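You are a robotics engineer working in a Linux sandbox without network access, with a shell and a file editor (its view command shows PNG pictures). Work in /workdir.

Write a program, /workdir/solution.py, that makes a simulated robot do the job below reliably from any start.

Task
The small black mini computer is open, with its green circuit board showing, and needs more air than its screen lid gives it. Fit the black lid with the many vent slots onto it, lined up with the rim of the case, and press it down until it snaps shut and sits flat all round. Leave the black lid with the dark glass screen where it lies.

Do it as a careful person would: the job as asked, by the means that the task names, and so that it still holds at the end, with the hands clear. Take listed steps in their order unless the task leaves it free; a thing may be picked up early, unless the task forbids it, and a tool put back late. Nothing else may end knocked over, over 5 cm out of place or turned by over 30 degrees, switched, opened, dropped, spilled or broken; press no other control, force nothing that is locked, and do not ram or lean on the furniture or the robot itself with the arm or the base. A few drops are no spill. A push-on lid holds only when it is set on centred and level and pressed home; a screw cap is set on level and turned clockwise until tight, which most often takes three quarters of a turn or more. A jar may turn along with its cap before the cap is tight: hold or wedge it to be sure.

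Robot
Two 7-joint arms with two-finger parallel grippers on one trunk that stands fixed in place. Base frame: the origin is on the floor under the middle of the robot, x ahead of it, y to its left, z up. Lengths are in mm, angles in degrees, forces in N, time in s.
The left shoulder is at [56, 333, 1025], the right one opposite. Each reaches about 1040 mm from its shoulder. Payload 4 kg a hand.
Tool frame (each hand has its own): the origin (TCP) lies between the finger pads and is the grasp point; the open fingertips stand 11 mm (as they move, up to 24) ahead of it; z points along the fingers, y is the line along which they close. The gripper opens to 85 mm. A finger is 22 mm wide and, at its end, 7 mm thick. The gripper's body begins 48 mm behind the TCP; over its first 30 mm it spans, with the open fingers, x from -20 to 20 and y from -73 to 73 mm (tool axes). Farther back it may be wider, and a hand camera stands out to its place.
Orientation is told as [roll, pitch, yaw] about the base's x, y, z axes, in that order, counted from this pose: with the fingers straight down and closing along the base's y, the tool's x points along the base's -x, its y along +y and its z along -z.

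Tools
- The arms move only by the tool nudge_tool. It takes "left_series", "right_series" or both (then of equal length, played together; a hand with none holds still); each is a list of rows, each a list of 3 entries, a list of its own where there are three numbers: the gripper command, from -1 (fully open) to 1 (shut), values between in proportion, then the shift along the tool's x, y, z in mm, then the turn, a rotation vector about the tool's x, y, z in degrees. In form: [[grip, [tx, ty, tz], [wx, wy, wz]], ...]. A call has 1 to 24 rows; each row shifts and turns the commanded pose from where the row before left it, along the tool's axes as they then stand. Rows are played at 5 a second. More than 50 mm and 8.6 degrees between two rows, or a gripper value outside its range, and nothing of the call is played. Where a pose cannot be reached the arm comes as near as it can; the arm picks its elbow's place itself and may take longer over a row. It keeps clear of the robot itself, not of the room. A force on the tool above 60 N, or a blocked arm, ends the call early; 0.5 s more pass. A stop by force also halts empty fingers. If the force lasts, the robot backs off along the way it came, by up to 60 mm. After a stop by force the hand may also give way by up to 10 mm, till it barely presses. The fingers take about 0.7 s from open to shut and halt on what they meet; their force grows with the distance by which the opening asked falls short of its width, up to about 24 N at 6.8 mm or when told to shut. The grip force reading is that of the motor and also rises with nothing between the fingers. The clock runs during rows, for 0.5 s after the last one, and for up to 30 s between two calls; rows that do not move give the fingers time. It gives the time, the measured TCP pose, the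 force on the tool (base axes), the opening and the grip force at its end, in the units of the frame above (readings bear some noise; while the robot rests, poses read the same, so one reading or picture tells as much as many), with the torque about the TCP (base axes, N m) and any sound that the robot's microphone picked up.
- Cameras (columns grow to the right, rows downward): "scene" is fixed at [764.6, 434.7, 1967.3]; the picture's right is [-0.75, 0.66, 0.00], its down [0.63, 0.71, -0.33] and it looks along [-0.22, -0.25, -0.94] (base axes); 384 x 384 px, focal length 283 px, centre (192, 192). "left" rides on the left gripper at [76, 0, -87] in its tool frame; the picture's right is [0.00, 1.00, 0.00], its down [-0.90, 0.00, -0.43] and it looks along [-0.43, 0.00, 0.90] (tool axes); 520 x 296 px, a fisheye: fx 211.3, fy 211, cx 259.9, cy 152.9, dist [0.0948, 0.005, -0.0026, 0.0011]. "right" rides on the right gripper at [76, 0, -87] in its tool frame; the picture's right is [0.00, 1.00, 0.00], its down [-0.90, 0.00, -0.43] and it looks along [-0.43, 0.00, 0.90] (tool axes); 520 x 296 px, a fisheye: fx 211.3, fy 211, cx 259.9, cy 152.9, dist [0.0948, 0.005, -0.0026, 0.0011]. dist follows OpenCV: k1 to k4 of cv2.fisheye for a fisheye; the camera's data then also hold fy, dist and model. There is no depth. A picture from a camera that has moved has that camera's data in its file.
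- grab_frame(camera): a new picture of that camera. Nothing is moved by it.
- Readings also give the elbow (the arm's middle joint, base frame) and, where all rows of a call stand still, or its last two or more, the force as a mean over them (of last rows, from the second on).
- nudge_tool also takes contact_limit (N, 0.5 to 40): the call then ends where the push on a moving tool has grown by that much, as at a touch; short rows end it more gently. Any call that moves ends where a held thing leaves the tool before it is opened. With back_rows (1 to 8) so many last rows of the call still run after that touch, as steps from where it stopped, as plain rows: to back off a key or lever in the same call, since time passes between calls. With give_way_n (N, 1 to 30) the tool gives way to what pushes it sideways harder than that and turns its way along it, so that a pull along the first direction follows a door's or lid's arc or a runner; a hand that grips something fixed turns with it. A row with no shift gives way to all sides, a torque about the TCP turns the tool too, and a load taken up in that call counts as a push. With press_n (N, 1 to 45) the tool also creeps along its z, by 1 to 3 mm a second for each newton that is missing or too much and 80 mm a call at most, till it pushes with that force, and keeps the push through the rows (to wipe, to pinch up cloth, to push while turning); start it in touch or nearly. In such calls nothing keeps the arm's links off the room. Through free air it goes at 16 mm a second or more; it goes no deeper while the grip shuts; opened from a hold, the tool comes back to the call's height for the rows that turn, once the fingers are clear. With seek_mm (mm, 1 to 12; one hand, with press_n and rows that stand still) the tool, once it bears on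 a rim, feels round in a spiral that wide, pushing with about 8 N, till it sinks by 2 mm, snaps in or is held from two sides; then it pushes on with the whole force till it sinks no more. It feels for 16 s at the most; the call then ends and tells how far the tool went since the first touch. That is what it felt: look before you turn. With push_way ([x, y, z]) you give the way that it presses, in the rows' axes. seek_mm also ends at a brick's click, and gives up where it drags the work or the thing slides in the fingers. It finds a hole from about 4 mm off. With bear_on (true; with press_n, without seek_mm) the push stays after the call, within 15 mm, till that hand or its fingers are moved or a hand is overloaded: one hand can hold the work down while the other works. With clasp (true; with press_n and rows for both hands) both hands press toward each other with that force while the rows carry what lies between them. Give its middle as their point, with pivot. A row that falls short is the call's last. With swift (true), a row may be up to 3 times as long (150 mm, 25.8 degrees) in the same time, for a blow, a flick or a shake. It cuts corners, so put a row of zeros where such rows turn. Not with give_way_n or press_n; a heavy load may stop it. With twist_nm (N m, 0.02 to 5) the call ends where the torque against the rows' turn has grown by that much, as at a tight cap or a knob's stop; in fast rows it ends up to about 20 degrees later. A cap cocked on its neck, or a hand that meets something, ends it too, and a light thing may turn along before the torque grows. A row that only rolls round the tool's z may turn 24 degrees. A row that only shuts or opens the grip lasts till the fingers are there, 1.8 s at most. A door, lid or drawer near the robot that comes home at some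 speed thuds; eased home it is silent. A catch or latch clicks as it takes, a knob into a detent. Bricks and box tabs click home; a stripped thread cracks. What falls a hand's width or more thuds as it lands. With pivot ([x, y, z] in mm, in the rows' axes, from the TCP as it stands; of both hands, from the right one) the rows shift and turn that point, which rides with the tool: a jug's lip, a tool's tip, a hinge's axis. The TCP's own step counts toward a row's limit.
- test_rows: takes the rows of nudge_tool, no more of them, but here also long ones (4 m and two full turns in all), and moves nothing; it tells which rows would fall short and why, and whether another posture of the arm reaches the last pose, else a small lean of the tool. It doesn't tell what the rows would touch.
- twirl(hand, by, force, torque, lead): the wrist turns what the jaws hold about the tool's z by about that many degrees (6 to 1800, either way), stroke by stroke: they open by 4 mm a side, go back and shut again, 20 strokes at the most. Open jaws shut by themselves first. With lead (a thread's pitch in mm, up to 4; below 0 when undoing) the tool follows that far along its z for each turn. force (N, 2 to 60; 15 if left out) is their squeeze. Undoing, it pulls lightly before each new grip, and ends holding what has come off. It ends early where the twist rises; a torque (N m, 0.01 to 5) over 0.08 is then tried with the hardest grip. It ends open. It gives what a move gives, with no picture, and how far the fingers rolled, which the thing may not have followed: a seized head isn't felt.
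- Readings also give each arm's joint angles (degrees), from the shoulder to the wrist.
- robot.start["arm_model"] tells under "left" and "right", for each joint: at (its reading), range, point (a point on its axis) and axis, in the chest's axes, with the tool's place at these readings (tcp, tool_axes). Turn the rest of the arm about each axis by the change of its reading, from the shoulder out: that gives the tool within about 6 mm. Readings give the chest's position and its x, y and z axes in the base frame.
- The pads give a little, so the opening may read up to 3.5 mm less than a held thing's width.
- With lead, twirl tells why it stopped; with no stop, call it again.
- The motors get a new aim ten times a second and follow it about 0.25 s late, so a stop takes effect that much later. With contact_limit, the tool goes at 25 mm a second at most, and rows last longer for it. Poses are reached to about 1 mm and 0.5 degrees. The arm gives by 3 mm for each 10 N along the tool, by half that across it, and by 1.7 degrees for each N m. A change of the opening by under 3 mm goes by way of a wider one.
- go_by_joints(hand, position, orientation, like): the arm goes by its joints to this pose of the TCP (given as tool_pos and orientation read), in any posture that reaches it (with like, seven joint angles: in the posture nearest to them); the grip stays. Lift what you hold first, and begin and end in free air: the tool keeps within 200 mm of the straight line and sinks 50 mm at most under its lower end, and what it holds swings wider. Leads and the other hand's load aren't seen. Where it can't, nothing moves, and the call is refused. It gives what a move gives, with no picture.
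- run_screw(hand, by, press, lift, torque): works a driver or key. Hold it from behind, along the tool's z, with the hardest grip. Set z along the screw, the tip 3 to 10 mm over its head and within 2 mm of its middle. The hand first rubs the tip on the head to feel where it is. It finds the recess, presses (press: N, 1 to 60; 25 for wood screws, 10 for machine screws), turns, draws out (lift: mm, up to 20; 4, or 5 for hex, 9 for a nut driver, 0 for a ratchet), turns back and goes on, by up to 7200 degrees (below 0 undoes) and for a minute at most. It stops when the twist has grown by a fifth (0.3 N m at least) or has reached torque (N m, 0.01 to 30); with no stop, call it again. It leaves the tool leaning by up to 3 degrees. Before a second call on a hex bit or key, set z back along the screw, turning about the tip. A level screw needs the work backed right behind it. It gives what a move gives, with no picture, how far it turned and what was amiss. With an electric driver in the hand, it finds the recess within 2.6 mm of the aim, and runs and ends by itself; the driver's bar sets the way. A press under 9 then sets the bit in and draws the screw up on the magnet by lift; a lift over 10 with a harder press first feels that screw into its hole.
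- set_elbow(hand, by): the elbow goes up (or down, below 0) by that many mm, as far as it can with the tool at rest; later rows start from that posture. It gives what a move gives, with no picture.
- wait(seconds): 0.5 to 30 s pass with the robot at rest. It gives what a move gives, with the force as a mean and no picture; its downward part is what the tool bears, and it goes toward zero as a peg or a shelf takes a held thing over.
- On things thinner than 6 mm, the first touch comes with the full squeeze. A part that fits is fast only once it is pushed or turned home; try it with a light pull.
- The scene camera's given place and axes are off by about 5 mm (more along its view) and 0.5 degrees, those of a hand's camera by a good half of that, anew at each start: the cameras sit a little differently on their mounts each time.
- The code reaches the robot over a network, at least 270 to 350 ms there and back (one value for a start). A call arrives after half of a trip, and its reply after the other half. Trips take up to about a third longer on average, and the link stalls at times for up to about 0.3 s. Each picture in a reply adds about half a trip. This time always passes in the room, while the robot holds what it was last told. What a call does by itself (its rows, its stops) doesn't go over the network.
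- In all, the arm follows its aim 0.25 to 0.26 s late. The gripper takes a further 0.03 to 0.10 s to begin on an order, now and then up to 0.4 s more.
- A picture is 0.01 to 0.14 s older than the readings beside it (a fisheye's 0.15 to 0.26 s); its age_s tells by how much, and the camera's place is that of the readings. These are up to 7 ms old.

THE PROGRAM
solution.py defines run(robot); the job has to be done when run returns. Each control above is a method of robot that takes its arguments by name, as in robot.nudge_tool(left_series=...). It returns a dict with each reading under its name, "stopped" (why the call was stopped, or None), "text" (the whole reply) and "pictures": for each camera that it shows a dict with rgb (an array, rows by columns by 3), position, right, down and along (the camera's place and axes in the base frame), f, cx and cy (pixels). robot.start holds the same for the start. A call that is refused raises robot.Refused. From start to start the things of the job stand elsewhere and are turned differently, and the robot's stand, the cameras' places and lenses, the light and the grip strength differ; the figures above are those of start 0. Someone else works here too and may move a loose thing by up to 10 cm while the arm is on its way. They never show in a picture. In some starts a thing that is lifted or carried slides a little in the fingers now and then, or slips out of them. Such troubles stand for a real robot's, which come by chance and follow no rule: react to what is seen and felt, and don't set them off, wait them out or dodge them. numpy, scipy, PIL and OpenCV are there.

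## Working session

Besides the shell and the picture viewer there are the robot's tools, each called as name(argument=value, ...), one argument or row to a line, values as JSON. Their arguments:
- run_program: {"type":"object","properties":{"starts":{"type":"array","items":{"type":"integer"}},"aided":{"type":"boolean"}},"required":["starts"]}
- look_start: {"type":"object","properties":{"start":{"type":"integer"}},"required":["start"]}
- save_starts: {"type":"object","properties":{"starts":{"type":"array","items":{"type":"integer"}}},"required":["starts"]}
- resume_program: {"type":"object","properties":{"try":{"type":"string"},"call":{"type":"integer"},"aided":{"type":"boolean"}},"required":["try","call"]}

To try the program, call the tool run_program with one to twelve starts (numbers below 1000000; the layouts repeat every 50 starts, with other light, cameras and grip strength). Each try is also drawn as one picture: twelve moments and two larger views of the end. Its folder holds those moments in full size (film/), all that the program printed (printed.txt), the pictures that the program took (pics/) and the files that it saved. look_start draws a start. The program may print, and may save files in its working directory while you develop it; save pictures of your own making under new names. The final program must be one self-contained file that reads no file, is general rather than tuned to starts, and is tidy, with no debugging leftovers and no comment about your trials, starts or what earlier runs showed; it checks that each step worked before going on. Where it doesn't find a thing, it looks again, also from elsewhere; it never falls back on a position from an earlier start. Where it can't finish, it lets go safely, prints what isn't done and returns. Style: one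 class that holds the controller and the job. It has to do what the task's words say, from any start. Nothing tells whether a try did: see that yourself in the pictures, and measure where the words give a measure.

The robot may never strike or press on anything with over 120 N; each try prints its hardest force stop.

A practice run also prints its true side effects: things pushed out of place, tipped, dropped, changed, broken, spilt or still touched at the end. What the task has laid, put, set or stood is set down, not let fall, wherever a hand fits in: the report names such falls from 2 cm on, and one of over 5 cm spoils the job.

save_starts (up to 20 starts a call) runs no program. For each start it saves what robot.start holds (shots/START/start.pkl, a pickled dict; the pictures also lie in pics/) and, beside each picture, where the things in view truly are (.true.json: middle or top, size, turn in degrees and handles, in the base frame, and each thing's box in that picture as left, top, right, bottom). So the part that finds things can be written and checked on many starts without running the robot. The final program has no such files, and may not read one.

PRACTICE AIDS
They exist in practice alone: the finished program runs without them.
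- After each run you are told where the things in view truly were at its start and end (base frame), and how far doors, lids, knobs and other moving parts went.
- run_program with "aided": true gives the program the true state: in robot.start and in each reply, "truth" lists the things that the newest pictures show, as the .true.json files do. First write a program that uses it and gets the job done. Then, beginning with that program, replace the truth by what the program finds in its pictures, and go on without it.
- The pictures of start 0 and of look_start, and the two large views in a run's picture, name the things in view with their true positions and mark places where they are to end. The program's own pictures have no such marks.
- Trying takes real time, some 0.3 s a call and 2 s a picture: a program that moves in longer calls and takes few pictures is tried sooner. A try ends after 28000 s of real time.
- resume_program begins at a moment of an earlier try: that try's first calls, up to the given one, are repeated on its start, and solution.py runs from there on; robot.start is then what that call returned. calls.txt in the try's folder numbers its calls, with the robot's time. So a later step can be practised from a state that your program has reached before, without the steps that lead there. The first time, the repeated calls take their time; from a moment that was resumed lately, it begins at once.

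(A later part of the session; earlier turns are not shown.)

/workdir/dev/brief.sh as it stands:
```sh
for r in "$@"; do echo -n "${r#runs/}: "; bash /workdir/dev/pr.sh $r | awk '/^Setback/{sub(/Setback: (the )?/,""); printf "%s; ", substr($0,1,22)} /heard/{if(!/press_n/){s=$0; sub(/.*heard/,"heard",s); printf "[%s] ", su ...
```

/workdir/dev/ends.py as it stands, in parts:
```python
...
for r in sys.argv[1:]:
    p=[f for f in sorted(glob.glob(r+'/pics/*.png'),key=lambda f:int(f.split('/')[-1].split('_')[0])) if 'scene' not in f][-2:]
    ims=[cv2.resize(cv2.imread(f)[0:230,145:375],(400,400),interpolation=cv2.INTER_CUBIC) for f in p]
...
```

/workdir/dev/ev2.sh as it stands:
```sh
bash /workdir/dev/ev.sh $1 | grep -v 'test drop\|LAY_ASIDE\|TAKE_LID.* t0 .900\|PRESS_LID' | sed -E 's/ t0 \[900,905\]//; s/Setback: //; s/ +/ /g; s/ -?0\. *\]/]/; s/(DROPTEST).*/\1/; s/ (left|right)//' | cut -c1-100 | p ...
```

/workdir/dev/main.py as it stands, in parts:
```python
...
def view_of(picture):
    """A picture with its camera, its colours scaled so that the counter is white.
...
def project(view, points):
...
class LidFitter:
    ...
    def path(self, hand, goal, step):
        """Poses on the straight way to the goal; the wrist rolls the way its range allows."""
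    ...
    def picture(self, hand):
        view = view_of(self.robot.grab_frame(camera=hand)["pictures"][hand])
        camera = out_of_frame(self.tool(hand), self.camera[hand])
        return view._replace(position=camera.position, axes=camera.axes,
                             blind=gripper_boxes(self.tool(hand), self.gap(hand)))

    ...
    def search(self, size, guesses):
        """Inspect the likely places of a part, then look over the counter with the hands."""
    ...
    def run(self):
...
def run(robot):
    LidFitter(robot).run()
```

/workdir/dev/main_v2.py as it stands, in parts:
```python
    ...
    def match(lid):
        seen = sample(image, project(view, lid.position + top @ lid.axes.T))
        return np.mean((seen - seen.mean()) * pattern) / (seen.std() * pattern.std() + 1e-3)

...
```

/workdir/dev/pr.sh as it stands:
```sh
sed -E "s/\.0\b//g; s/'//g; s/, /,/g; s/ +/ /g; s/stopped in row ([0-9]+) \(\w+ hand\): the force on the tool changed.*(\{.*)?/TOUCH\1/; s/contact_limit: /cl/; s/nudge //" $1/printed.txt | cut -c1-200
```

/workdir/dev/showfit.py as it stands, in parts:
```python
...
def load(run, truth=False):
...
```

run_program(
  starts=[150,151,152,154,155,156,158,160,161,162,164,165],
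  aided=true,
)

```text
start 150: the program ran to its end; ended at 392 s after 164 calls; force stops 0; side effects: none; picture: runs/044_start150/film.png
truly, at the start (base frame, mm): black mini computer middle [708.0, 409.0, 913.0], turned 177.0 degrees
truly, at the end (base frame, mm): black mini computer middle [783.0, 389.0, 913.0], turned 176.0 degrees
truly, parts that move: keyboard power switch slides from 0 (shut) to 4 (open) mm: -0 at the start, -0 to -0 on the way, -0 at the end; right click key slides from 0 (shut) to 1 (open) mm: -0 at the start, -0 to -0 on the way, -0 at the end; left click key slides from 0 (shut) to 1 (open) mm: -0 at the start, -0 to -0 on the way, -0 at the end; top left unit drawer slides from 0 (shut) to 475 (open) mm: 0 at the start, 0 to 0 on the way, 0 at the end; search key slides from 0 (shut) to 1 (open) mm: -0 at the start, -0 to -0 on the way, -0 at the end; mail key slides from 0 (shut) to 1 (open) mm: -0 at the start, -0 to -0 on the way, -0 at the end; softer key slides from 0 (shut) to 1 (open) mm: -0 at the start, -0 to -0 on the way, -0 at the end; desktop key slides from 0 (shut) to 1 (open) mm: -0 at the start, -0 to -0 on the way, -0 at the end

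start 151: the program ran to its end; ended at 332 s after 140 calls; force stops 0; side effects: none; picture: runs/044_start151/film.png
truly, at the start (base frame, mm): black mini computer middle [785.0, 315.0, 913.0], turned -150.0 degrees
truly, at the end (base frame, mm): black mini computer middle [779.0, 309.0, 913.0], turned -151.0 degrees
truly, parts that move: right click key slides from 0 (shut) to 1 (open) mm: -0 at the start, -0 to -0 on the way, -0 at the end; delete key slides from 0 (shut) to 1 (open) mm: -0 at the start, -0 to -0 on the way, -0 at the end; backspace key slides from 0 (shut) to 1 (open) mm: -0 at the start, -0 to -0 on the way, -0 at the end; f ten key slides from 0 (shut) to 1 (open) mm: -0 at the start, -0 to -0 on the way, -0 at the end; backslash key slides from 0 (shut) to 1 (open) mm: -0 at the start, -0 to -0 on the way, -0 at the end; zero key slides from 0 (shut) to 1 (open) mm: -0 at the start, -0 to -0 on the way, -0 at the end; left click key slides from 0 (shut) to 1 (open) mm: -0 at the start, -0 to -0 on the way, -0 at the end; board power button slides from 0 (shut) to 0 (open) mm: -0 at the start, -0 to -0 on the way, -0 at the end

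start 152: the program ran to its end; ended at 298 s after 134 calls; force stops 0; side effects: none; picture: runs/044_start152/film.png
truly, at the start (base frame, mm): black mini computer middle [666.0, 97.0, 913.0], turned -109.0 degrees
truly, at the end (base frame, mm): black mini computer middle [652.0, 191.0, 913.0], turned -112.0 degrees; vented lid middle [652.0, 191.0, 928.0], turned 68.0 degrees
truly, parts that move: top left unit drawer slides from 0 (shut) to 475 (open) mm: 0 at the start, 0 to 0 on the way, 0 at the end; keyboard power switch slides from 0 (shut) to 4 (open) mm: -0 at the start, -0 to -0 on the way, -0 at the end; help key slides from 0 (shut) to 1 (open) mm: -0 at the start, -0 to -0 on the way, -0 at the end; ok key slides from 0 (shut) to 1 (open) mm: -0 at the start, -0 to -0 on the way, -0 at the end; desktop key slides from 0 (shut) to 1 (open) mm: -0 at the start, -0 to -0 on the way, -0 at the end; music key slides from 0 (shut) to 1 (open) mm: -0 at the start, -0 to -0 on the way, -0 at the end; end key slides from 0 (shut) to 1 (open) mm: -0 at the start, -0 to -0 on the way, -0 at the end; search key slides from 0 (shut) to 1 (open) mm: -0 at the start, -0 to -0 on the way, -0 at the end

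start 154: the program ran to its end; ended at 199 s after 87 calls; force stops 0; side effects: none; picture: runs/044_start154/film.png
truly, at the start (base frame, mm): black mini computer middle [498.0, 98.0, 913.0], turned 166.0 degrees; perforated lid middle [655.0, 137.0, 907.0], turned 3.0 degrees; wide window lid middle [658.0, 146.0, 902.0], turned 179.0 degrees; ribbed camera lid middle [722.0, 138.0, 912.0], turned 2.0 degrees; camera box middle [722.0, 138.0, 907.0], turned 2.0 degrees; blue computer board middle [730.0, 249.0, 909.0], turned -2.0 degrees; green controller board middle [761.0, 151.0, 902.0], turned 2.0 degrees; antenna middle [772.0, 245.0, 902.0], turned -12.0 degrees; vented lid middle [730.0, -150.0, 902.0], turned 0.0 degrees; wireless dongle middle [790.0, 259.0, 904.0], turned 1.0 degrees; mini keyboard middle [830.0, 147.0, 906.0], turned 88.0 degrees; usb microphone middle [812.0, 255.0, 903.0], turned 2.0 degrees
truly, at the end (base frame, mm): black mini computer middle [499.0, 100.0, 913.0], turned 166.0 degrees; vented lid middle [499.0, 100.0, 928.0], turned -14.0 degrees
truly, parts that move: top left unit drawer slides from 0 (shut) to 475 (open) mm: 0 at the start, 0 to 0 on the way, 0 at the end; keyboard power switch slides from 0 (shut) to 4 (open) mm: -0 at the start, -0 to -0 on the way, -0 at the end; help key slides from 0 (shut) to 1 (open) mm: -0 at the start, -0 to -0 on the way, -0 at the end; desktop key slides from 0 (shut) to 1 (open) mm: -0 at the start, -0 to -0 on the way, -0 at the end; search key slides from 0 (shut) to 1 (open) mm: -0 at the start, -0 to -0 on the way, -0 at the end; music key slides from 0 (shut) to 1 (open) mm: -0 at the start, -0 to -0 on the way, -0 at the end; web key slides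 from 0 (shut) to 1 (open) mm: -0 at the start, -0 to -0 on the way, -0 at the end; mail key slides from 0 (shut) to 1 (open) mm: -0 at the start, -0 to -0 on the way, -0 at the end

start 155: the program ran to its end; ended at 325 s after 158 calls; force stops 0; side effects: none; picture: runs/044_start155/film.png
truly, at the start (base frame, mm): black mini computer middle [650.0, 274.0, 913.0], turned -42.0 degrees
truly, at the end (base frame, mm): black mini computer middle [652.0, 274.0, 913.0], turned -42.0 degrees; vented lid middle [652.0, 274.0, 928.0], turned 138.0 degrees
truly, parts that move: keyboard power switch slides from 0 (shut) to 4 (open) mm: -0 at the start, -0 to -0 on the way, -0 at the end; board power button slides from 0 (shut) to 0 (open) mm: -0 at the start, -0 to -0 on the way, -0 at the end; right click key slides from 0 (shut) to 1 (open) mm: -0 at the start, -0 to -0 on the way, -0 at the end; delete key slides from 0 (shut) to 1 (open) mm: -0 at the start, -0 to -0 on the way, -0 at the end; f ten key slides from 0 (shut) to 1 (open) mm: -0 at the start, -0 to -0 on the way, -0 at the end; backspace key slides from 0 (shut) to 1 (open) mm: -0 at the start, -0 to -0 on the way, -0 at the end; search key slides from 0 (shut) to 1 (open) mm: -0 at the start, -0 to -0 on the way, -0 at the end; mail key slides from 0 (shut) to 1 (open) mm: -0 at the start, -0 to -0 on the way, -0 at the end

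start 156: the program ran to its end; ended at 536 s after 248 calls; force stops 0; side effects: none; picture: runs/044_start156/film.png
truly, at the start (base frame, mm): black mini computer middle [593.0, 11.0, 913.0], turned 83.0 degrees; perforated lid middle [655.0, 137.0, 907.0], turned 3.0 degrees; wide window lid middle [658.0, 146.0, 902.0], turned 179.0 degrees; ribbed camera lid middle [722.0, 138.0, 912.0], turned 2.0 degrees; camera box middle [722.0, 138.0, 907.0], turned 2.0 degrees; blue computer board middle [730.0, 249.0, 909.0], turned -2.0 degrees; green controller board middle [761.0, 151.0, 902.0], turned 2.0 degrees; antenna middle [772.0, 245.0, 902.0], turned -12.0 degrees; wireless dongle middle [790.0, 259.0, 904.0], turned 1.0 degrees; mini keyboard middle [830.0, 147.0, 906.0], turned 88.0 degrees; usb microphone middle [812.0, 255.0, 903.0], turned 2.0 degrees; vented lid middle [730.0, -150.0, 902.0], turned 0.0 degrees
truly, at the end (base frame, mm): black mini computer middle [594.0, 11.0, 913.0], turned 82.0 degrees
truly, parts that move: top left unit drawer slides from 0 (shut) to 475 (open) mm: 0 at the start, 0 to 0 on the way, 0 at the end; search key slides from 0 (shut) to 1 (open) mm: -0 at the start, -0 to -0 on the way, -0 at the end; desktop key slides from 0 (shut) to 1 (open) mm: -0 at the start, -0 to -0 on the way, -0 at the end; help key slides from 0 (shut) to 1 (open) mm: -0 at the start, -0 to -0 on the way, -0 at the end; mail key slides from 0 (shut) to 1 (open) mm: -0 at the start, -0 to -0 on the way, -0 at the end; web key slides from 0 (shut) to 1 (open) mm: -0 at the start, -0 to -0 on the way, -0 at the end; music key slides from 0 (shut) to 1 (open) mm: -0 at the start, -0 to -0 on the way, -0 at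 the end; softer key slides from 0 (shut) to 1 (open) mm: -0 at the start, -0 to -0 on the way, -0 at the end

start 158: the program ran to its end; ended at 487 s after 216 calls; force stops 0; side effects: none; picture: runs/044_start158/film.png
truly, at the start (base frame, mm): black mini computer middle [759.0, 362.0, 913.0], turned -42.0 degrees
truly, at the end (base frame, mm): black mini computer middle [821.0, 397.0, 913.0], turned -45.0 degrees
truly, parts that move: right click key slides from 0 (shut) to 1 (open) mm: -0 at the start, -0 to -0 on the way, -0 at the end; delete key slides from 0 (shut) to 1 (open) mm: -0 at the start, -0 to -0 on the way, -0 at the end; backspace key slides from 0 (shut) to 1 (open) mm: -0 at the start, -0 to -0 on the way, -0 at the end; backslash key slides from 0 (shut) to 1 (open) mm: -0 at the start, -0 to -0 on the way, -0 at the end; left click key slides from 0 (shut) to 1 (open) mm: -0 at the start, -0 to -0 on the way, -0 at the end; enter key slides from 0 (shut) to 1 (open) mm: -0 at the start, -0 to -0 on the way, -0 at the end; top left unit drawer slides from 0 (shut) to 475 (open) mm: 0 at the start, 0 to 0 on the way, 0 at the end; z key slides from 0 (shut) to 1 (open) mm: -0 at the start, -0 to -0 on the way, -0 at the end

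start 160: the program ran to its end; ended at 294 s after 132 calls; force stops 0; side effects: computer was pushed out of place; picture: runs/044_start160/film.png
truly, at the start (base frame, mm): black mini computer middle [756.0, 345.0, 913.0], turned 22.0 degrees; vented lid middle [780.0, -200.0, 902.0], turned 0.0 degrees; perforated lid middle [705.0, 87.0, 907.0], turned 3.0 degrees; wide window lid middle [708.0, 96.0, 902.0], turned 179.0 degrees
truly, at the end (base frame, mm): black mini computer middle [735.0, 425.0, 913.0], turned 20.0 degrees; crumb middle [586.0, 326.0, 901.0], turned 20.0 degrees; vented lid middle [735.0, 425.0, 928.0], turned 20.0 degrees
truly, parts that move: right click key slides from 0 (shut) to 1 (open) mm: -0 at the start, -0 to -0 on the way, -0 at the end; delete key slides from 0 (shut) to 1 (open) mm: -0 at the start, -0 to -0 on the way, -0 at the end; backspace key slides from 0 (shut) to 1 (open) mm: -0 at the start, -0 to -0 on the way, -0 at the end; f ten key slides from 0 (shut) to 1 (open) mm: -0 at the start, -0 to -0 on the way, -0 at the end; backslash key slides from 0 (shut) to 1 (open) mm: -0 at the start, -0 to -0 on the way, -0 at the end; zero key slides from 0 (shut) to 1 (open) mm: -0 at the start, -0 to -0 on the way, -0 at the end; left click key slides from 0 (shut) to 1 (open) mm: -0 at the start, -0 to -0 on the way, -0 at the end; top left unit drawer slides from 0 (shut) to 475 (open) mm: 0 at the start, 0 to 0 on the way, 0 at the end

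start 161: the program ran to its end; ended at 238 s after 106 calls; force stops 0; side effects: none; picture: runs/044_start161/film.png
truly, at the start (base frame, mm): black mini computer middle [603.0, 407.0, 913.0], turned -13.0 degrees; vented lid middle [780.0, -200.0, 902.0], turned 0.0 degrees; perforated lid middle [705.0, 87.0, 907.0], turned 3.0 degrees; wide window lid middle [708.0, 96.0, 902.0], turned 179.0 degrees; ribbed camera lid middle [772.0, 88.0, 912.0], turned 2.0 degrees
truly, at the end (base frame, mm): black mini computer middle [605.0, 407.0, 913.0], turned -13.0 degrees; vented lid middle [605.0, 407.0, 928.0], turned 167.0 degrees
truly, parts that move: right click key slides from 0 (shut) to 1 (open) mm: -0 at the start, -0 to -0 on the way, -0 at the end; delete key slides from 0 (shut) to 1 (open) mm: -0 at the start, -0 to -0 on the way, -0 at the end; f ten key slides from 0 (shut) to 1 (open) mm: -0 at the start, -0 to -0 on the way, -0 at the end; top left unit drawer slides from 0 (shut) to 475 (open) mm: 0 at the start, 0 to 0 on the way, 0 at the end; f seven key slides from 0 (shut) to 1 (open) mm: -0 at the start, -0 to -0 on the way, -0 at the end; left click key slides from 0 (shut) to 1 (open) mm: -0 at the start, -0 to -0 on the way, -0 at the end; space key slides from 0 (shut) to 1 (open) mm: -0 at the start, -0 to -0 on the way, -0 at the end; n key slides from 0 (shut) to 1 (open) mm: -0 at the start, -0 to -0 on the way, -0 at the end

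start 162: the program ran to its end; ended at 247 s after 110 calls; force stops 0; side effects: none; picture: runs/044_start162/film.png
truly, at the start (base frame, mm): black mini computer middle [680.0, 293.0, 913.0], turned 62.0 degrees
truly, at the end (base frame, mm): black mini computer middle [718.0, 381.0, 913.0], turned 59.0 degrees; vented lid middle [718.0, 381.0, 928.0], turned 59.0 degrees
truly, parts that move: keyboard power switch slides from 0 (shut) to 4 (open) mm: -0 at the start, -0 to -0 on the way, -0 at the end; right click key slides from 0 (shut) to 1 (open) mm: -0 at the start, -0 to -0 on the way, -0 at the end; delete key slides from 0 (shut) to 1 (open) mm: -0 at the start, -0 to -0 on the way, -0 at the end; enter key slides from 0 (shut) to 1 (open) mm: -0 at the start, -0 to -0 on the way, -0 at the end; page up key slides from 0 (shut) to 1 (open) mm: -0 at the start, -0 to -0 on the way, -0 at the end; backspace key slides from 0 (shut) to 1 (open) mm: -0 at the start, -0 to -0 on the way, -0 at the end; top left unit drawer slides from 0 (shut) to 475 (open) mm: 0 at the start, 0 to 0 on the way, 0 at the end; second left unit drawer slides from 0 (shut) to 475 (open) mm: 0 at the start, 0 to 0 on the way, 0 at the end

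start 164: the program ran to its end; ended at 932 s after 373 calls; force stops 0; side effects: window lid was pushed out of place; picture: runs/044_start164/film.png
truly, at the start (base frame, mm): black mini computer middle [608.0, 182.0, 913.0], turned -150.0 degrees; vented lid middle [780.0, -200.0, 902.0], turned 0.0 degrees
truly, at the end (base frame, mm): black mini computer middle [583.0, 135.0, 913.0], turned -152.0 degrees; vented lid middle [583.0, 135.0, 928.0], turned 28.0 degrees
truly, parts that move: top left unit drawer slides from 0 (shut) to 475 (open) mm: 0 at the start, 0 to 0 on the way, 0 at the end; keyboard power switch slides from 0 (shut) to 4 (open) mm: -0 at the start, -0 to -0 on the way, -0 at the end; help key slides from 0 (shut) to 1 (open) mm: -0 at the start, -0 to -0 on the way, -0 at the end; ok key slides from 0 (shut) to 1 (open) mm: -0 at the start, -0 to -0 on the way, -0 at the end; desktop key slides from 0 (shut) to 1 (open) mm: -0 at the start, -0 to -0 on the way, -0 at the end; search key slides from 0 (shut) to 1 (open) mm: -0 at the start, -0 to -0 on the way, -0 at the end; right click key slides from 0 (shut) to 1 (open) mm: -0 at the start, -0 to -0 on the way, -0 at the end; delete key slides from 0 (shut) to 1 (open) mm: -0 at the start, -0 to -0 on the way, -0 at the end

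start 165: the program ran to its end; ended at 586 s after 268 calls; force stops 0; side effects: none; picture: runs/044_start165/film.png
truly, at the start (base frame, mm): black mini computer middle [751.0, 332.0, 913.0], turned -178.0 degrees; vented lid middle [830.0, -200.0, 902.0], turned 0.0 degrees
truly, at the end (base frame, mm): black mini computer middle [739.0, 332.0, 913.0], turned -178.0 degrees; vented lid middle [739.0, 332.0, 928.0], turned 3.0 degrees
truly, parts that move: keyboard power switch slides from 0 (shut) to 4 (open) mm: -0 at the start, -0 to -0 on the way, -0 at the end; right click key slides from 0 (shut) to 1 (open) mm: -0 at the start, -0 to -0 on the way, -0 at the end; delete key slides from 0 (shut) to 1 (open) mm: -0 at the start, -0 to -0 on the way, -0 at the end; board power button slides from 0 (shut) to 0 (open) mm: -0 at the start, -0 to -0 on the way, -0 at the end; top left unit drawer slides from 0 (shut) to 475 (open) mm: 0 at the start, 0 to 0 on the way, 0 at the end; second left unit drawer slides from 0 (shut) to 475 (open) mm: 0 at the start, 0 to 0 on the way, 0 at the end; search key slides from 0 (shut) to 1 (open) mm: -0 at the start, -0 to -0 on the way, -0 at the end; mail key slides from 0 (shut) to 1 (open) mm: -0 at the start, -0 to -0 on the way, -0 at the end
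```

```bash
cd /workdir; bash dev/brief.sh runs/044*
```

```text
044_start150: 930.42 930.23 930.41 OK
044_start151: 930.34 930.03 930.22 OK
044_start152: 930.32 930.42 930.45 OK
044_start154: 930.42 930.36 930.27 OK
044_start155: lid slipped out of the; lid slipped out of the; 930.32 930.35 930.29 OK
044_start156: lid slipped out of the; lid slipped out of the; lid slipped out of the; lid slipped out of the; 930.17 930.32 930.21 OK
044_start158: fingers met something ; fingers met something ; fingers met something ; fingers met something ; lid slipped out of the; lid slipped out of the; 930.21 930.16 930.25 OK
044_start160: lid slipped out of the; 930.37 930.31 930.23 OK
044_start161: 930.24 930.37 930.27 OK
044_start162: lid slipped out of the; 930.08 930.21 930.4 OK
044_start164: lid slipped out of the; lid did not follow the; lid slipped out of the; lid slipped out of the; lid slipped out of the; 930.48 930.28 930.2 OK
044_start165: lid slipped out of the; lid slipped out of the; lid slipped out of the; lid slipped out of the; lid slipped out of the; 930.53 930.12 930.33 OK
```

```bash
cd /workdir; cp dev/main.py solution.py; cat dev/ev.sh; echo; bash dev/ev2.sh runs/044_start160; echo; echo; bash dev/pr.sh runs/044_start160 | grep -o '^ *#[0-9]* pic.*TRUE b [^T]*' | awk '{k=$6" "$7; if(k!=p) print $1,k; p=k}' | paste -sd' '
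```

```text
# story of a run: events only
bash /workdir/dev/pr.sh $1 | awk '/TRUE v/{sub(/.*TRUE v/,"v"); t=$0; next} /^(DROPTEST|Setback|FREE_LID|MOVE_CASE| slide ->|TAKE_LID|PULL_NEARER|LAY_ASIDE|PRESS_LID|Not done|The vented|The hands|PUT_BACK|Traceback)|heard|press_at ->/{s=$0; if(/heard/){sub(/.*\{heard/,"heard",s)}; print NR": "substr(s,1,70) (t!=l ? "  |"t : ""); l=t}'

44: FREE_LID |v [780,-200,902] 0|61: slide -> [-52. 0.1]|76: MOVE_CASE |v [727,-200,902] 0|93: slide -> [-26.3 -9.6]|116: TAKE_LID|132: the lid slipped out of the fingers.|218: heard: snap} |220: press_at -> 930.37|225: 
press_at -> 930.31|230: press_at -> 930.23|234: The vented lid is snapped shut and sits flat on the computer.


#3 [756,345,913] 22 #7 [761,433,913] 20 #59 [734,424,913] 20
```

```bash
cd /workdir; bash dev/ev2.sh runs/044_start164; echo; echo; bash dev/ev2.sh runs/044_start158
```

```text
44: FREE_LID |v [780,-200,902] 0|61: slide -> [-52. -0.]|145: the lid slipped out of the fingers. |v [643,-19,903] 0|171: FREE_LID |v [653,114,920] 15 t16 [910,931]|197: slide -> [ 7.7 2.]|229: FREE_LID |v [664,114,908] 
12 t8 [900,917]|255: slide -> [ 4.9 -23.5]|280: FREE_LID |v [663,86,907] 4 t9 [900,915]|307: slide -> [ 4.6 -63.8]|340: FREE_LID |v [670,22,907] 4 t9 [900,915]|358: slide -> [ 3.6 -51.9]|382: FREE_LID |v [674,-29,907] 4 
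t9 [900,915]|409: slide -> [ 1. -12.]|420: the lid did not follow the fingers. |v [673,-31,902] 4|426: FREE_LID|444: slide -> [31.9 2.3]|459: FREE_LID |v [705,-31,902] 4|476: slide -> [-31.9 -2.3]|513: the lid slipped ou
t of the fingers. |v [674,-33,903] 4|555: the lid slipped out of the fingers.|609: the lid slipped out of the fingers. |v [636,22,903] 6|692: heard: snap} |694: press_at -> 930.48|699: press_at -> 930.28|704: press_at ->
 930.2|708: The vented lid is snapped shut and sits flat on the computer.


44: FREE_LID |v [780,-150,902] 0|61: slide -> [-64. 0.1]|76: MOVE_CASE |v [715,-151,902] 0|89: the fingers met something on their way behind a part.|95: MOVE_CASE|108: the fingers met something on their way behind a part
.|114: MOVE_CASE|127: the fingers met something on their way behind a part.|133: MOVE_CASE|147: the fingers met something on their way behind a part.|153: MOVE_CASE|171: slide -> [-86.8 -88.6]|194: TAKE_LID|210: the lid 
slipped out of the fingers.|262: the lid slipped out of the fingers. |v [633,28,903] -5|350: heard: snap} |352: press_at -> 930.21|357: press_at -> 930.16|362: press_at -> 930.25|368: MOVE_CASE |v [740,315,928] 135 t0 [9
26,931]|378: slide -> [81.7 82.3]|390: The vented lid is snapped shut and sits flat on the computer. |v [821,397,928] 135 t0 [926,931]
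```

View /workdir/runs/044_start164/film.png

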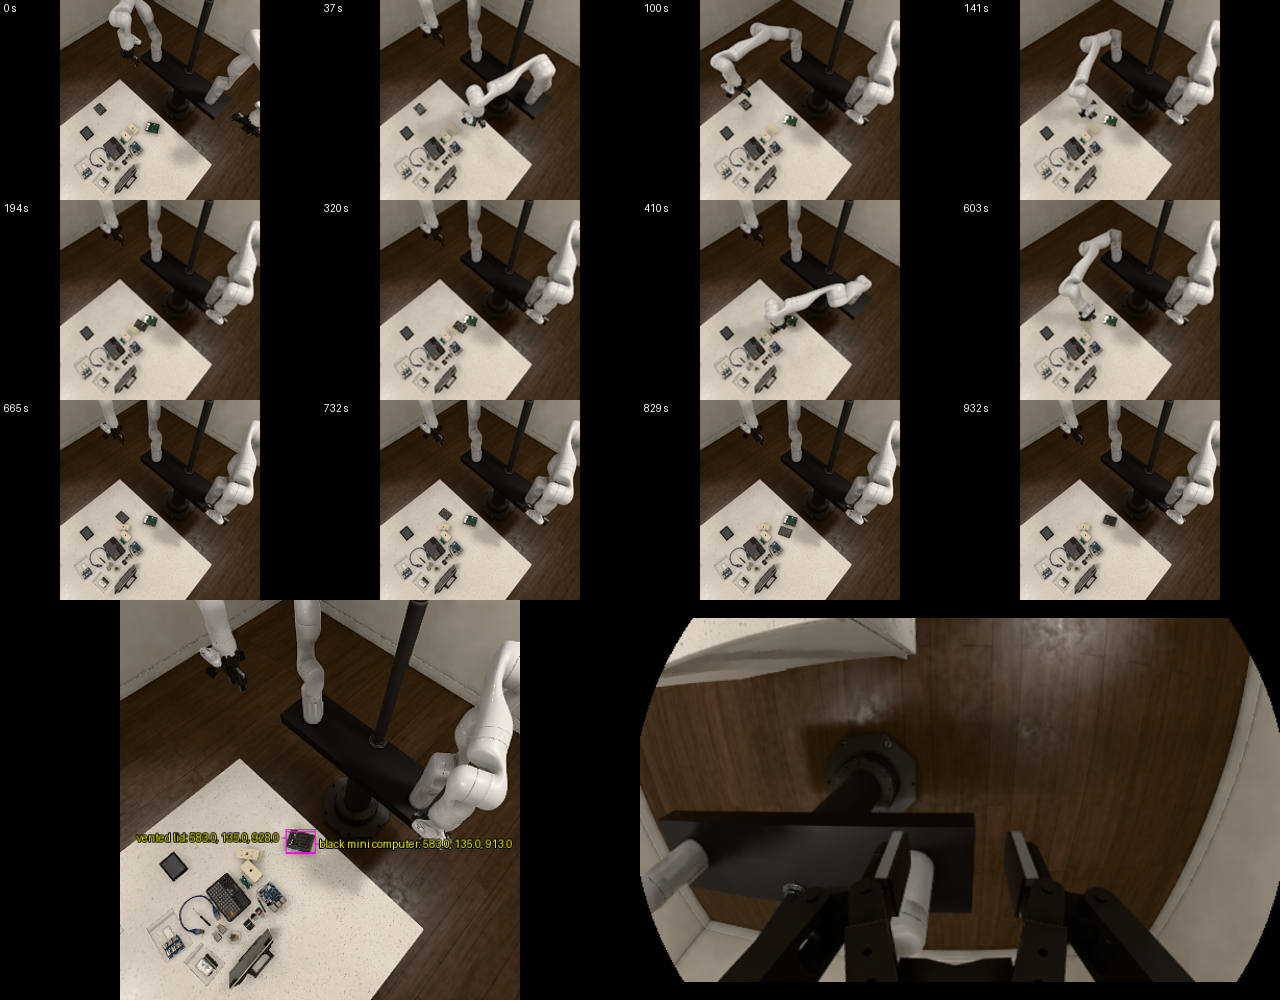

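```bash
cd /workdir; bash dev/pr.sh runs/044_start164 | sed -n '128,172p' | cut -c1-150 | grep -v 'fit\|vents'; for r in runs/022* runs/025* runs/027* runs/029* runs/043* runs/044*; do bash dev/pr.sh $r | python3 -c "
import sys,re,math
L=sys.stdin.read().split('\n'); last=None; first=None; home=None; n=0
for l in L:
    m=re.search(r'TRUE b \[(-?\d+),(-?\d+)',l)
    if m: last=(int(m[1]),int(m[2])); first=first or last
    if l.startswith('SLIDE') and ' C[' in l: home=home or last; n+=1
if home: print('$r'[5:], n, 'other', round(math.dist(first,home)), 'end-home', round(math.dist(home,last)))
"; done | paste -sd'|' | fold -w 200
```

```text
 #75 166.4 l [641.3,-20.7,951.2] [-0.3,-0.1,90.3] F[0,0.1,-0.5] gap 74.2 
 #76 169 l {cl4} [641.9,-20.4,927.4] [-0.3,-0.1,90.3] F[0.3,-0.4,0.1] gap 74.2 
 #77 171.4 l {cl4} [641.7,-20.5,919.8] [-0.3,-0.1,90.3] F[-0.6,0.6,0.6] gap 74.2 
 #78 172.7 l [642.3,-19.9,924] [-0.3,-0.1,90.3] F[0.2,-1.1,-1.5] gap 74.2 
 #79 174.7 l {cl4} [642.9,-20.6,919.2] [-0.3,-0.1,90.3] F[0.4,1,0.3] gap 74.2 
 #80 175.9 l [642.2,-20.1,924.2] [-0.3,-0.1,90.3] F[0.1,-0.4,-0.6] gap 74.2 
 #81 178 l {cl4} [643.2,-19.3,919.7] [-0.3,-0.1,90.3] F[0.3,-0.3,0.7] gap 74.2 
 #82 179.6 l [643.1,-19.4,920.1] [-0.3,-0.1,90.3] F[0.2,-0.1,0.9] gap 60.5 
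SEE_HELD left
 #83 pic left TRUE b [583,135,913] -152 t0 [900,925] TRUE v [643,-19,903] 0 t0 [900,905]
 held [0.06,-0.27,18.1] [ 0.1 -0.1 0.1]
 #84 182.6 l [641.6,-19.7,954.7] [-0.3,-0.1,90.3] F[0.2,0.4,-0.1] gap 60.5 
APPROACH_CASE left
CARRY left [628. 198.7 912.7] 28.1265419587617
 #85 185.2 l [655.7,133.9,955.8] [-0.6,-0.3,108.7] F[1.1,2.4,0.5] gap 49.5 stopped in row 9 (left hand): the held thing left the tool; the commanded p
Setback: the lid slipped out of the fingers.
 #86 186.7 l [655.7,130.2,972.6] [-0.4,0,108.4] F[-0.2,-0.3,-0.8] gap 49.5 
SURVEY
 #87 190.7 l [353.9,427.9,1096.2] [0.4,0,179.7] F[0,-1.2,0.6] gap 49.5 
 #88 193.7 go_by l [350.4,428.4,1099.7] [0.2,-0.1,179.8] F[-1.1,-0.2,-0.6] gap 49.5 
 #89 pic scene TRUE b [583,135,913] -152 t0 [900,925]
INSPECT left L[655.7 133.9 902.6] yaw 0 tilt 0
 #90 198.8 l [611.3,146.8,1026.9] [0,0,161.7] F[-0.3,0.1,0.2] gap 85.2 
 #91 pic left TRUE b [583,135,913] -152 t0 [900,925] TRUE v [653,114,920] 15 t16 [910,931]
INSPECT_RAISED left L[653. 113.6 920.8] yaw 14.8 tilt 13.4
 #92 210.8 l [644,110.4,977.6] [-0.1,-0.1,-165.2] F[0.1,0,-0.3] gap 85.2 
 #93 pic left TRUE b [583,135,913] -152 t0 [900,925] TRUE v [653,114,920] 15 t16 [910,931]
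 #94 214.8 l [641.2,157.7,979.2] [-0.1,0.1,104.8] F[0,0,0.4] gap 85.2 
 #95 pic left TRUE b [583,135,913] -152 t0 [900,925] TRUE v [653,114,920] 15 t16 [910,931]
 inspect_raised -> L[652.9 114.1 920.8] yaw 14.7 tilt 15.3
 inspect -> L[652.9 114.1 920.8] yaw 14.7 tilt 15.3
FREE_LID left
INSPECT left L[652.9 114.1 920.8] yaw 14.7 tilt 15.3
022_start58 1 other 0 end-home 30|022_start65 1 other 0 end-home 31|025_start103 1 other 0 end-home 21|025_start110 1 other 0 end-home 17|025_start21 2 other 0 end-home 16|025_start27 2 other 0 end-ho
me 11|027_start71 2 other 0 end-home 11|027_start77 2 other 0 end-home 13|029_start103 1 other 0 end-home 20|043_start87 2 other 0 end-home 13|044_start150 2 other 89 end-home 11|044_start151 2 other 
0 end-home 8|044_start158 6 other 80 end-home 9|044_start160 1 other 88 end-home 28|044_start165 1 other 0 end-home 13
```

```bash
cd /workdir; python3 - <<'EOF'
import glob,cv2,numpy as np,json,re,sys,subprocess
sys.path.insert(0,'dev'); import main as M
r='runs/044_start164'
calls=[int(l.split()[0]) for l in open(r+'/calls.txt') if 'grab_frame' in l]
fs=sorted(glob.glob(r+'/pics/*.png'),key=lambda f:int(f.split('/')[-1].split('_')[0]))
fs=[f for f in fs if not f.split('/')[-1].startswith('000')]
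print(len(calls),len(fs))
log=subprocess.run(['bash','dev/pr.sh',r],capture_output=True,text=True).stdout.split('\n')
want=[];arm=False
for l in log:
    if l.startswith('FREE_LID'): arm=True
    m=re.match(r' ?#(\d+) pic',l)
    if m and arm: want.append(int(m[1])); arm=False
print(want)
ims=[]
for c in want[1:]:
    f=fs[calls.index(c)]; j=json.load(open(f[:-4]+'.json')); j['rgb']=cv2.imread(f)[...,::-1]
    v=M.view_of(j); x,y=np.mgrid[520:820:0.8,-100:220:0.8]
    px=M.project(v,np.dstack([x,y,np.full(x.shape,908.)])).astype(np.float32)
    im=cv2.remap(cv2.imread(f),px[...,0],px[...,1],cv2.INTER_LINEAR); cv2.putText(im,str(c),(5,20),0,0.7,(0,0,255),2); ims.append(im)
while len(ims)%4: ims.append(ims[0]*0)
cv2.imwrite('/tmp/seq.png',np.vstack([np.hstack(ims[i:i+4]) for i in range(0,len(ims),4)]))
EOF
```

```text
114 114
[31, 97, 124, 150, 179, 200, 222, 240]
```

View /tmp/seq.png

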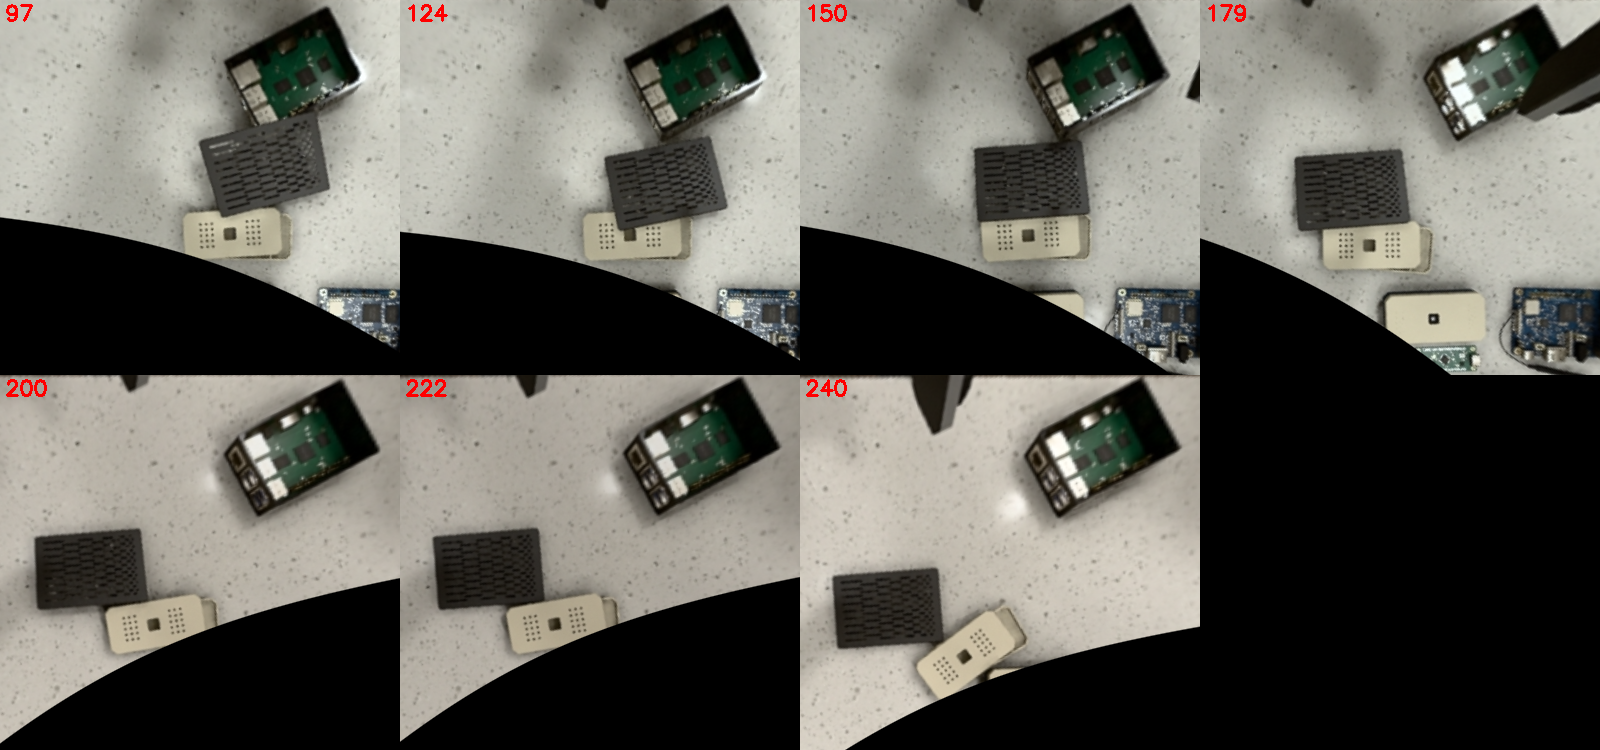

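```bash
cd /workdir; cat dev/plansim.py | head -70; bash dev/pr.sh runs/044_start158 | sed -n '76,90p;102,108p;121,127p;140,147p;160,171p' | cut -c1-170 | grep -v 'fit\|vents\|pic'
```

```text
"""offline: ideal pushes from random fallen (flat) states, and nominal pulls"""
import sys,time; sys.path.insert(0,'/workdir/dev')
from showfit import *
import json, glob
np.set_printoptions(precision=0,suppress=True)
class R: pass
rng=np.random.default_rng(int(sys.argv[1])); ims=[]
for run in sys.argv[2:]:
    n=int(run.split('start')[1])%50; r=R(); r.start=pickle.load(open(f'/workdir/shots/{n}/start.pkl','rb'))
    p=sorted(glob.glob(run+'/pics/*_scene.png'))[1]
    pic=json.load(open(p[:-3]+'json')); pic['rgb']=cv2.imread(p)[...,::-1]
    sc=view_of(pic); f=LidFitter(r); f.case=candidates(sc,CASE)[0]; f.lid=candidates(sc,LID)[0]
    f.room,f.brink=chart(sc,[f.case,f.lid])
    h=f.nearest_hand(f.case); pulls=[]
    while not f.reaches(h,f.case.position) and len(pulls)<4:
        push=f.plan_slide(h,f.case,lambda p:f.beyond_reach(h,p))[2]; pulls.append(push[:2]); f.case=shifted(f.case,push)
    print(n,'case pulls',pulls)
    for k in range(4):
        d=heading(rng.uniform(0,360)); f.lid=lying(LID,f.case.position+60*d,yaw_of(f.case)+rng.choice([0,rng.uniform(-30,30)]))
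        while outside(f.case,PLAN[outside(f.lid,PLAN)<0]).min()<1: f.lid=shifted(f.lid,d*2)
        im=np.repeat(((f.room>0)*155+(f.brink>0)*100).astype(np.uint8)[...,None],3,2)
        im[outside(f.case,PLAN)<0]=(0,120,0); first=f.lid; out=[]; t=time.time()
        for _ in range(6):
            h=f.nearest_hand(f.lid)
            if f.graspable(h): break
            hook,away,push=f.plan_slide(h,f.lid,lambda p:f.beyond_reach(h,p)+f.hemmed_in(p,16))
            tip=hook.position+hook.axes[:,2]*tip_ahead(HOOK)+6*away
            im[outside(Box(tip,turn(yaw_of(hook)*UP),np.array([22,40,1])),PLAN)<0]=(0,50*len(out),255)
            f.lid=shifted(f.lid,push); out.append(round(np.linalg.norm(push)))
            im[np.abs(outside(f.lid,PLAN))<1]=(255,150,150)
        im[np.abs(outside(first,PLAN))<1.5]=(255,0,0); im[np.abs(outside(f.lid,PLAN))<1.5]=(255,0,255)
        print('  ',len(ims),out,round((time.time()-t)/max(len(out),1),1))
        i,j=((f.case.position[:2]-PLAN[0,0])/2).astype(int); im=np.pad(im,((90,90),(90,90),(0,0)))
        ims.append(np.pad(im[i:i+180,j:j+180][::-1,::-1],((1,1),(1,1),(0,0))))
while len(ims)%8: ims.append(ims[0]*0)
cv2.imwrite('/tmp/m.png',np.vstack([np.hstack(ims[i:i+8]) for i in range(0,len(ims),8)]))
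MOVE_CASE left
INSPECT left C[826.4 405.3 912.7] yaw 135.5 tilt 0
 #48 116.6 l [753.4,398.5,1053.7] [0.1,10.8,-174.5] F[-0.7,0.5,0.4] gap 85.3 
 #50 119.7 l [785.5,372.5,972.7] [6.5,7.6,-133.9] F[0.3,-0.6,0.1] gap 85.3 
 inspect -> C[825.9 405.4 912.7] yaw 135.5 tilt 0
SLIDE left C[825.9 405.4 912.7] yaw 135.5 tilt 0
 #52 123.5 l [864.8,445,965.6] [-0.1,31,-134.7] F[0,-0.4,0.5] gap 25.9 
 #53 126.2 l {cl4} [865,446.6,946.8] [0,30.9,-134.6] F[-0.4,-0.1,0.2] gap 25.9 TOUCH8
Setback: the fingers met something on their way behind a part.
 #54 128 l [864.4,445.7,973.8] [-0.1,30.9,-134.7] F[0.2,-0.4,-1.1] gap 25.9 
 inspect -> C[826.3 405.6 912.7] yaw 135.6 tilt 0
SLIDE left C[826.3 405.6 912.7] yaw 135.6 tilt 0
 #62 144.9 l [865.9,444.5,964.7] [-0.1,31.1,-134.7] F[0.5,0.7,-0.4] gap 26 
 #63 147.8 l {cl4} [865.8,445.6,946.8] [0.5,31.1,-134.3] F[-0.7,0.3,0.8] gap 26 TOUCH8
Setback: the fingers met something on their way behind a part.
 inspect -> C[826. 405.4 912.7] yaw 135.5 tilt 0
SLIDE left C[826. 405.4 912.7] yaw 135.5 tilt 0
 #72 166.3 l [865.6,444.5,965.5] [0.2,31.1,-134.2] F[-0.3,0.3,0] gap 26.3 
 #73 168.9 l {cl4} [865.2,445.4,945.9] [0.4,31,-134.1] F[-1.3,0.7,-0.1] gap 26.3 TOUCH8
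Setback: the fingers met something on their way behind a part.
 inspect -> C[826.3 405.2 912.7] yaw 135.5 tilt 0
SLIDE left C[826.3 405.2 912.7] yaw 135.5 tilt 0
 #82 188 l [865.5,445.2,964.6] [-0.2,31.1,-134.6] F[-0.1,0.5,1.2] gap 26.2 
 #83 190.4 l {cl4} [864.5,445.8,944.9] [0.3,30.9,-134.2] F[0.2,0.4,2.3] gap 26.2 
 #84 192.7 l {cl4} [865.1,445.1,942] [0.7,30.7,-134.2] F[0.7,-0.3,-0.9] gap 26.2 TOUCH6
Setback: the fingers met something on their way behind a part.
 inspect -> C[826.2 405.4 912.7] yaw 135.6 tilt 0
SLIDE left C[826.2 405.4 912.7] yaw 135.6 tilt 0
 #93 211.8 l [865.1,445.3,965] [-0.1,30.9,-134.4] F[-0.1,0,-0.2] gap 26 
 #94 214.3 l {cl4} [864.9,445.8,942] [-0.1,31,-134.4] F[0.3,0.2,-0.2] gap 26 
 #95 216.4 l {cl4} [865,445.5,937.9] [-0.1,31,-134.4] F[-0.4,-0.2,-0.2] gap 26 
 #96 222.2 l {cl10} [799.3,377.7,937.5] [-0.1,31,-134.4] F[0.2,0.3,0.6] gap 26 
 #97 224.8 l {cl10} [773.3,351.7,936.4] [-0.1,31,-134.4] F[0.3,0,-0.1] gap 26 
 #98 226.1 l [776.8,354.3,937] [-0.1,31,-134.4] F[-0.5,0.2,0.1] gap 26 
 #99 228.1 l [777,355.7,964.6] [0,31,-134.4] F[-0.3,0.1,-0.5] gap 26 
 slide -> [-86.8 -88.6 -0. ]
```

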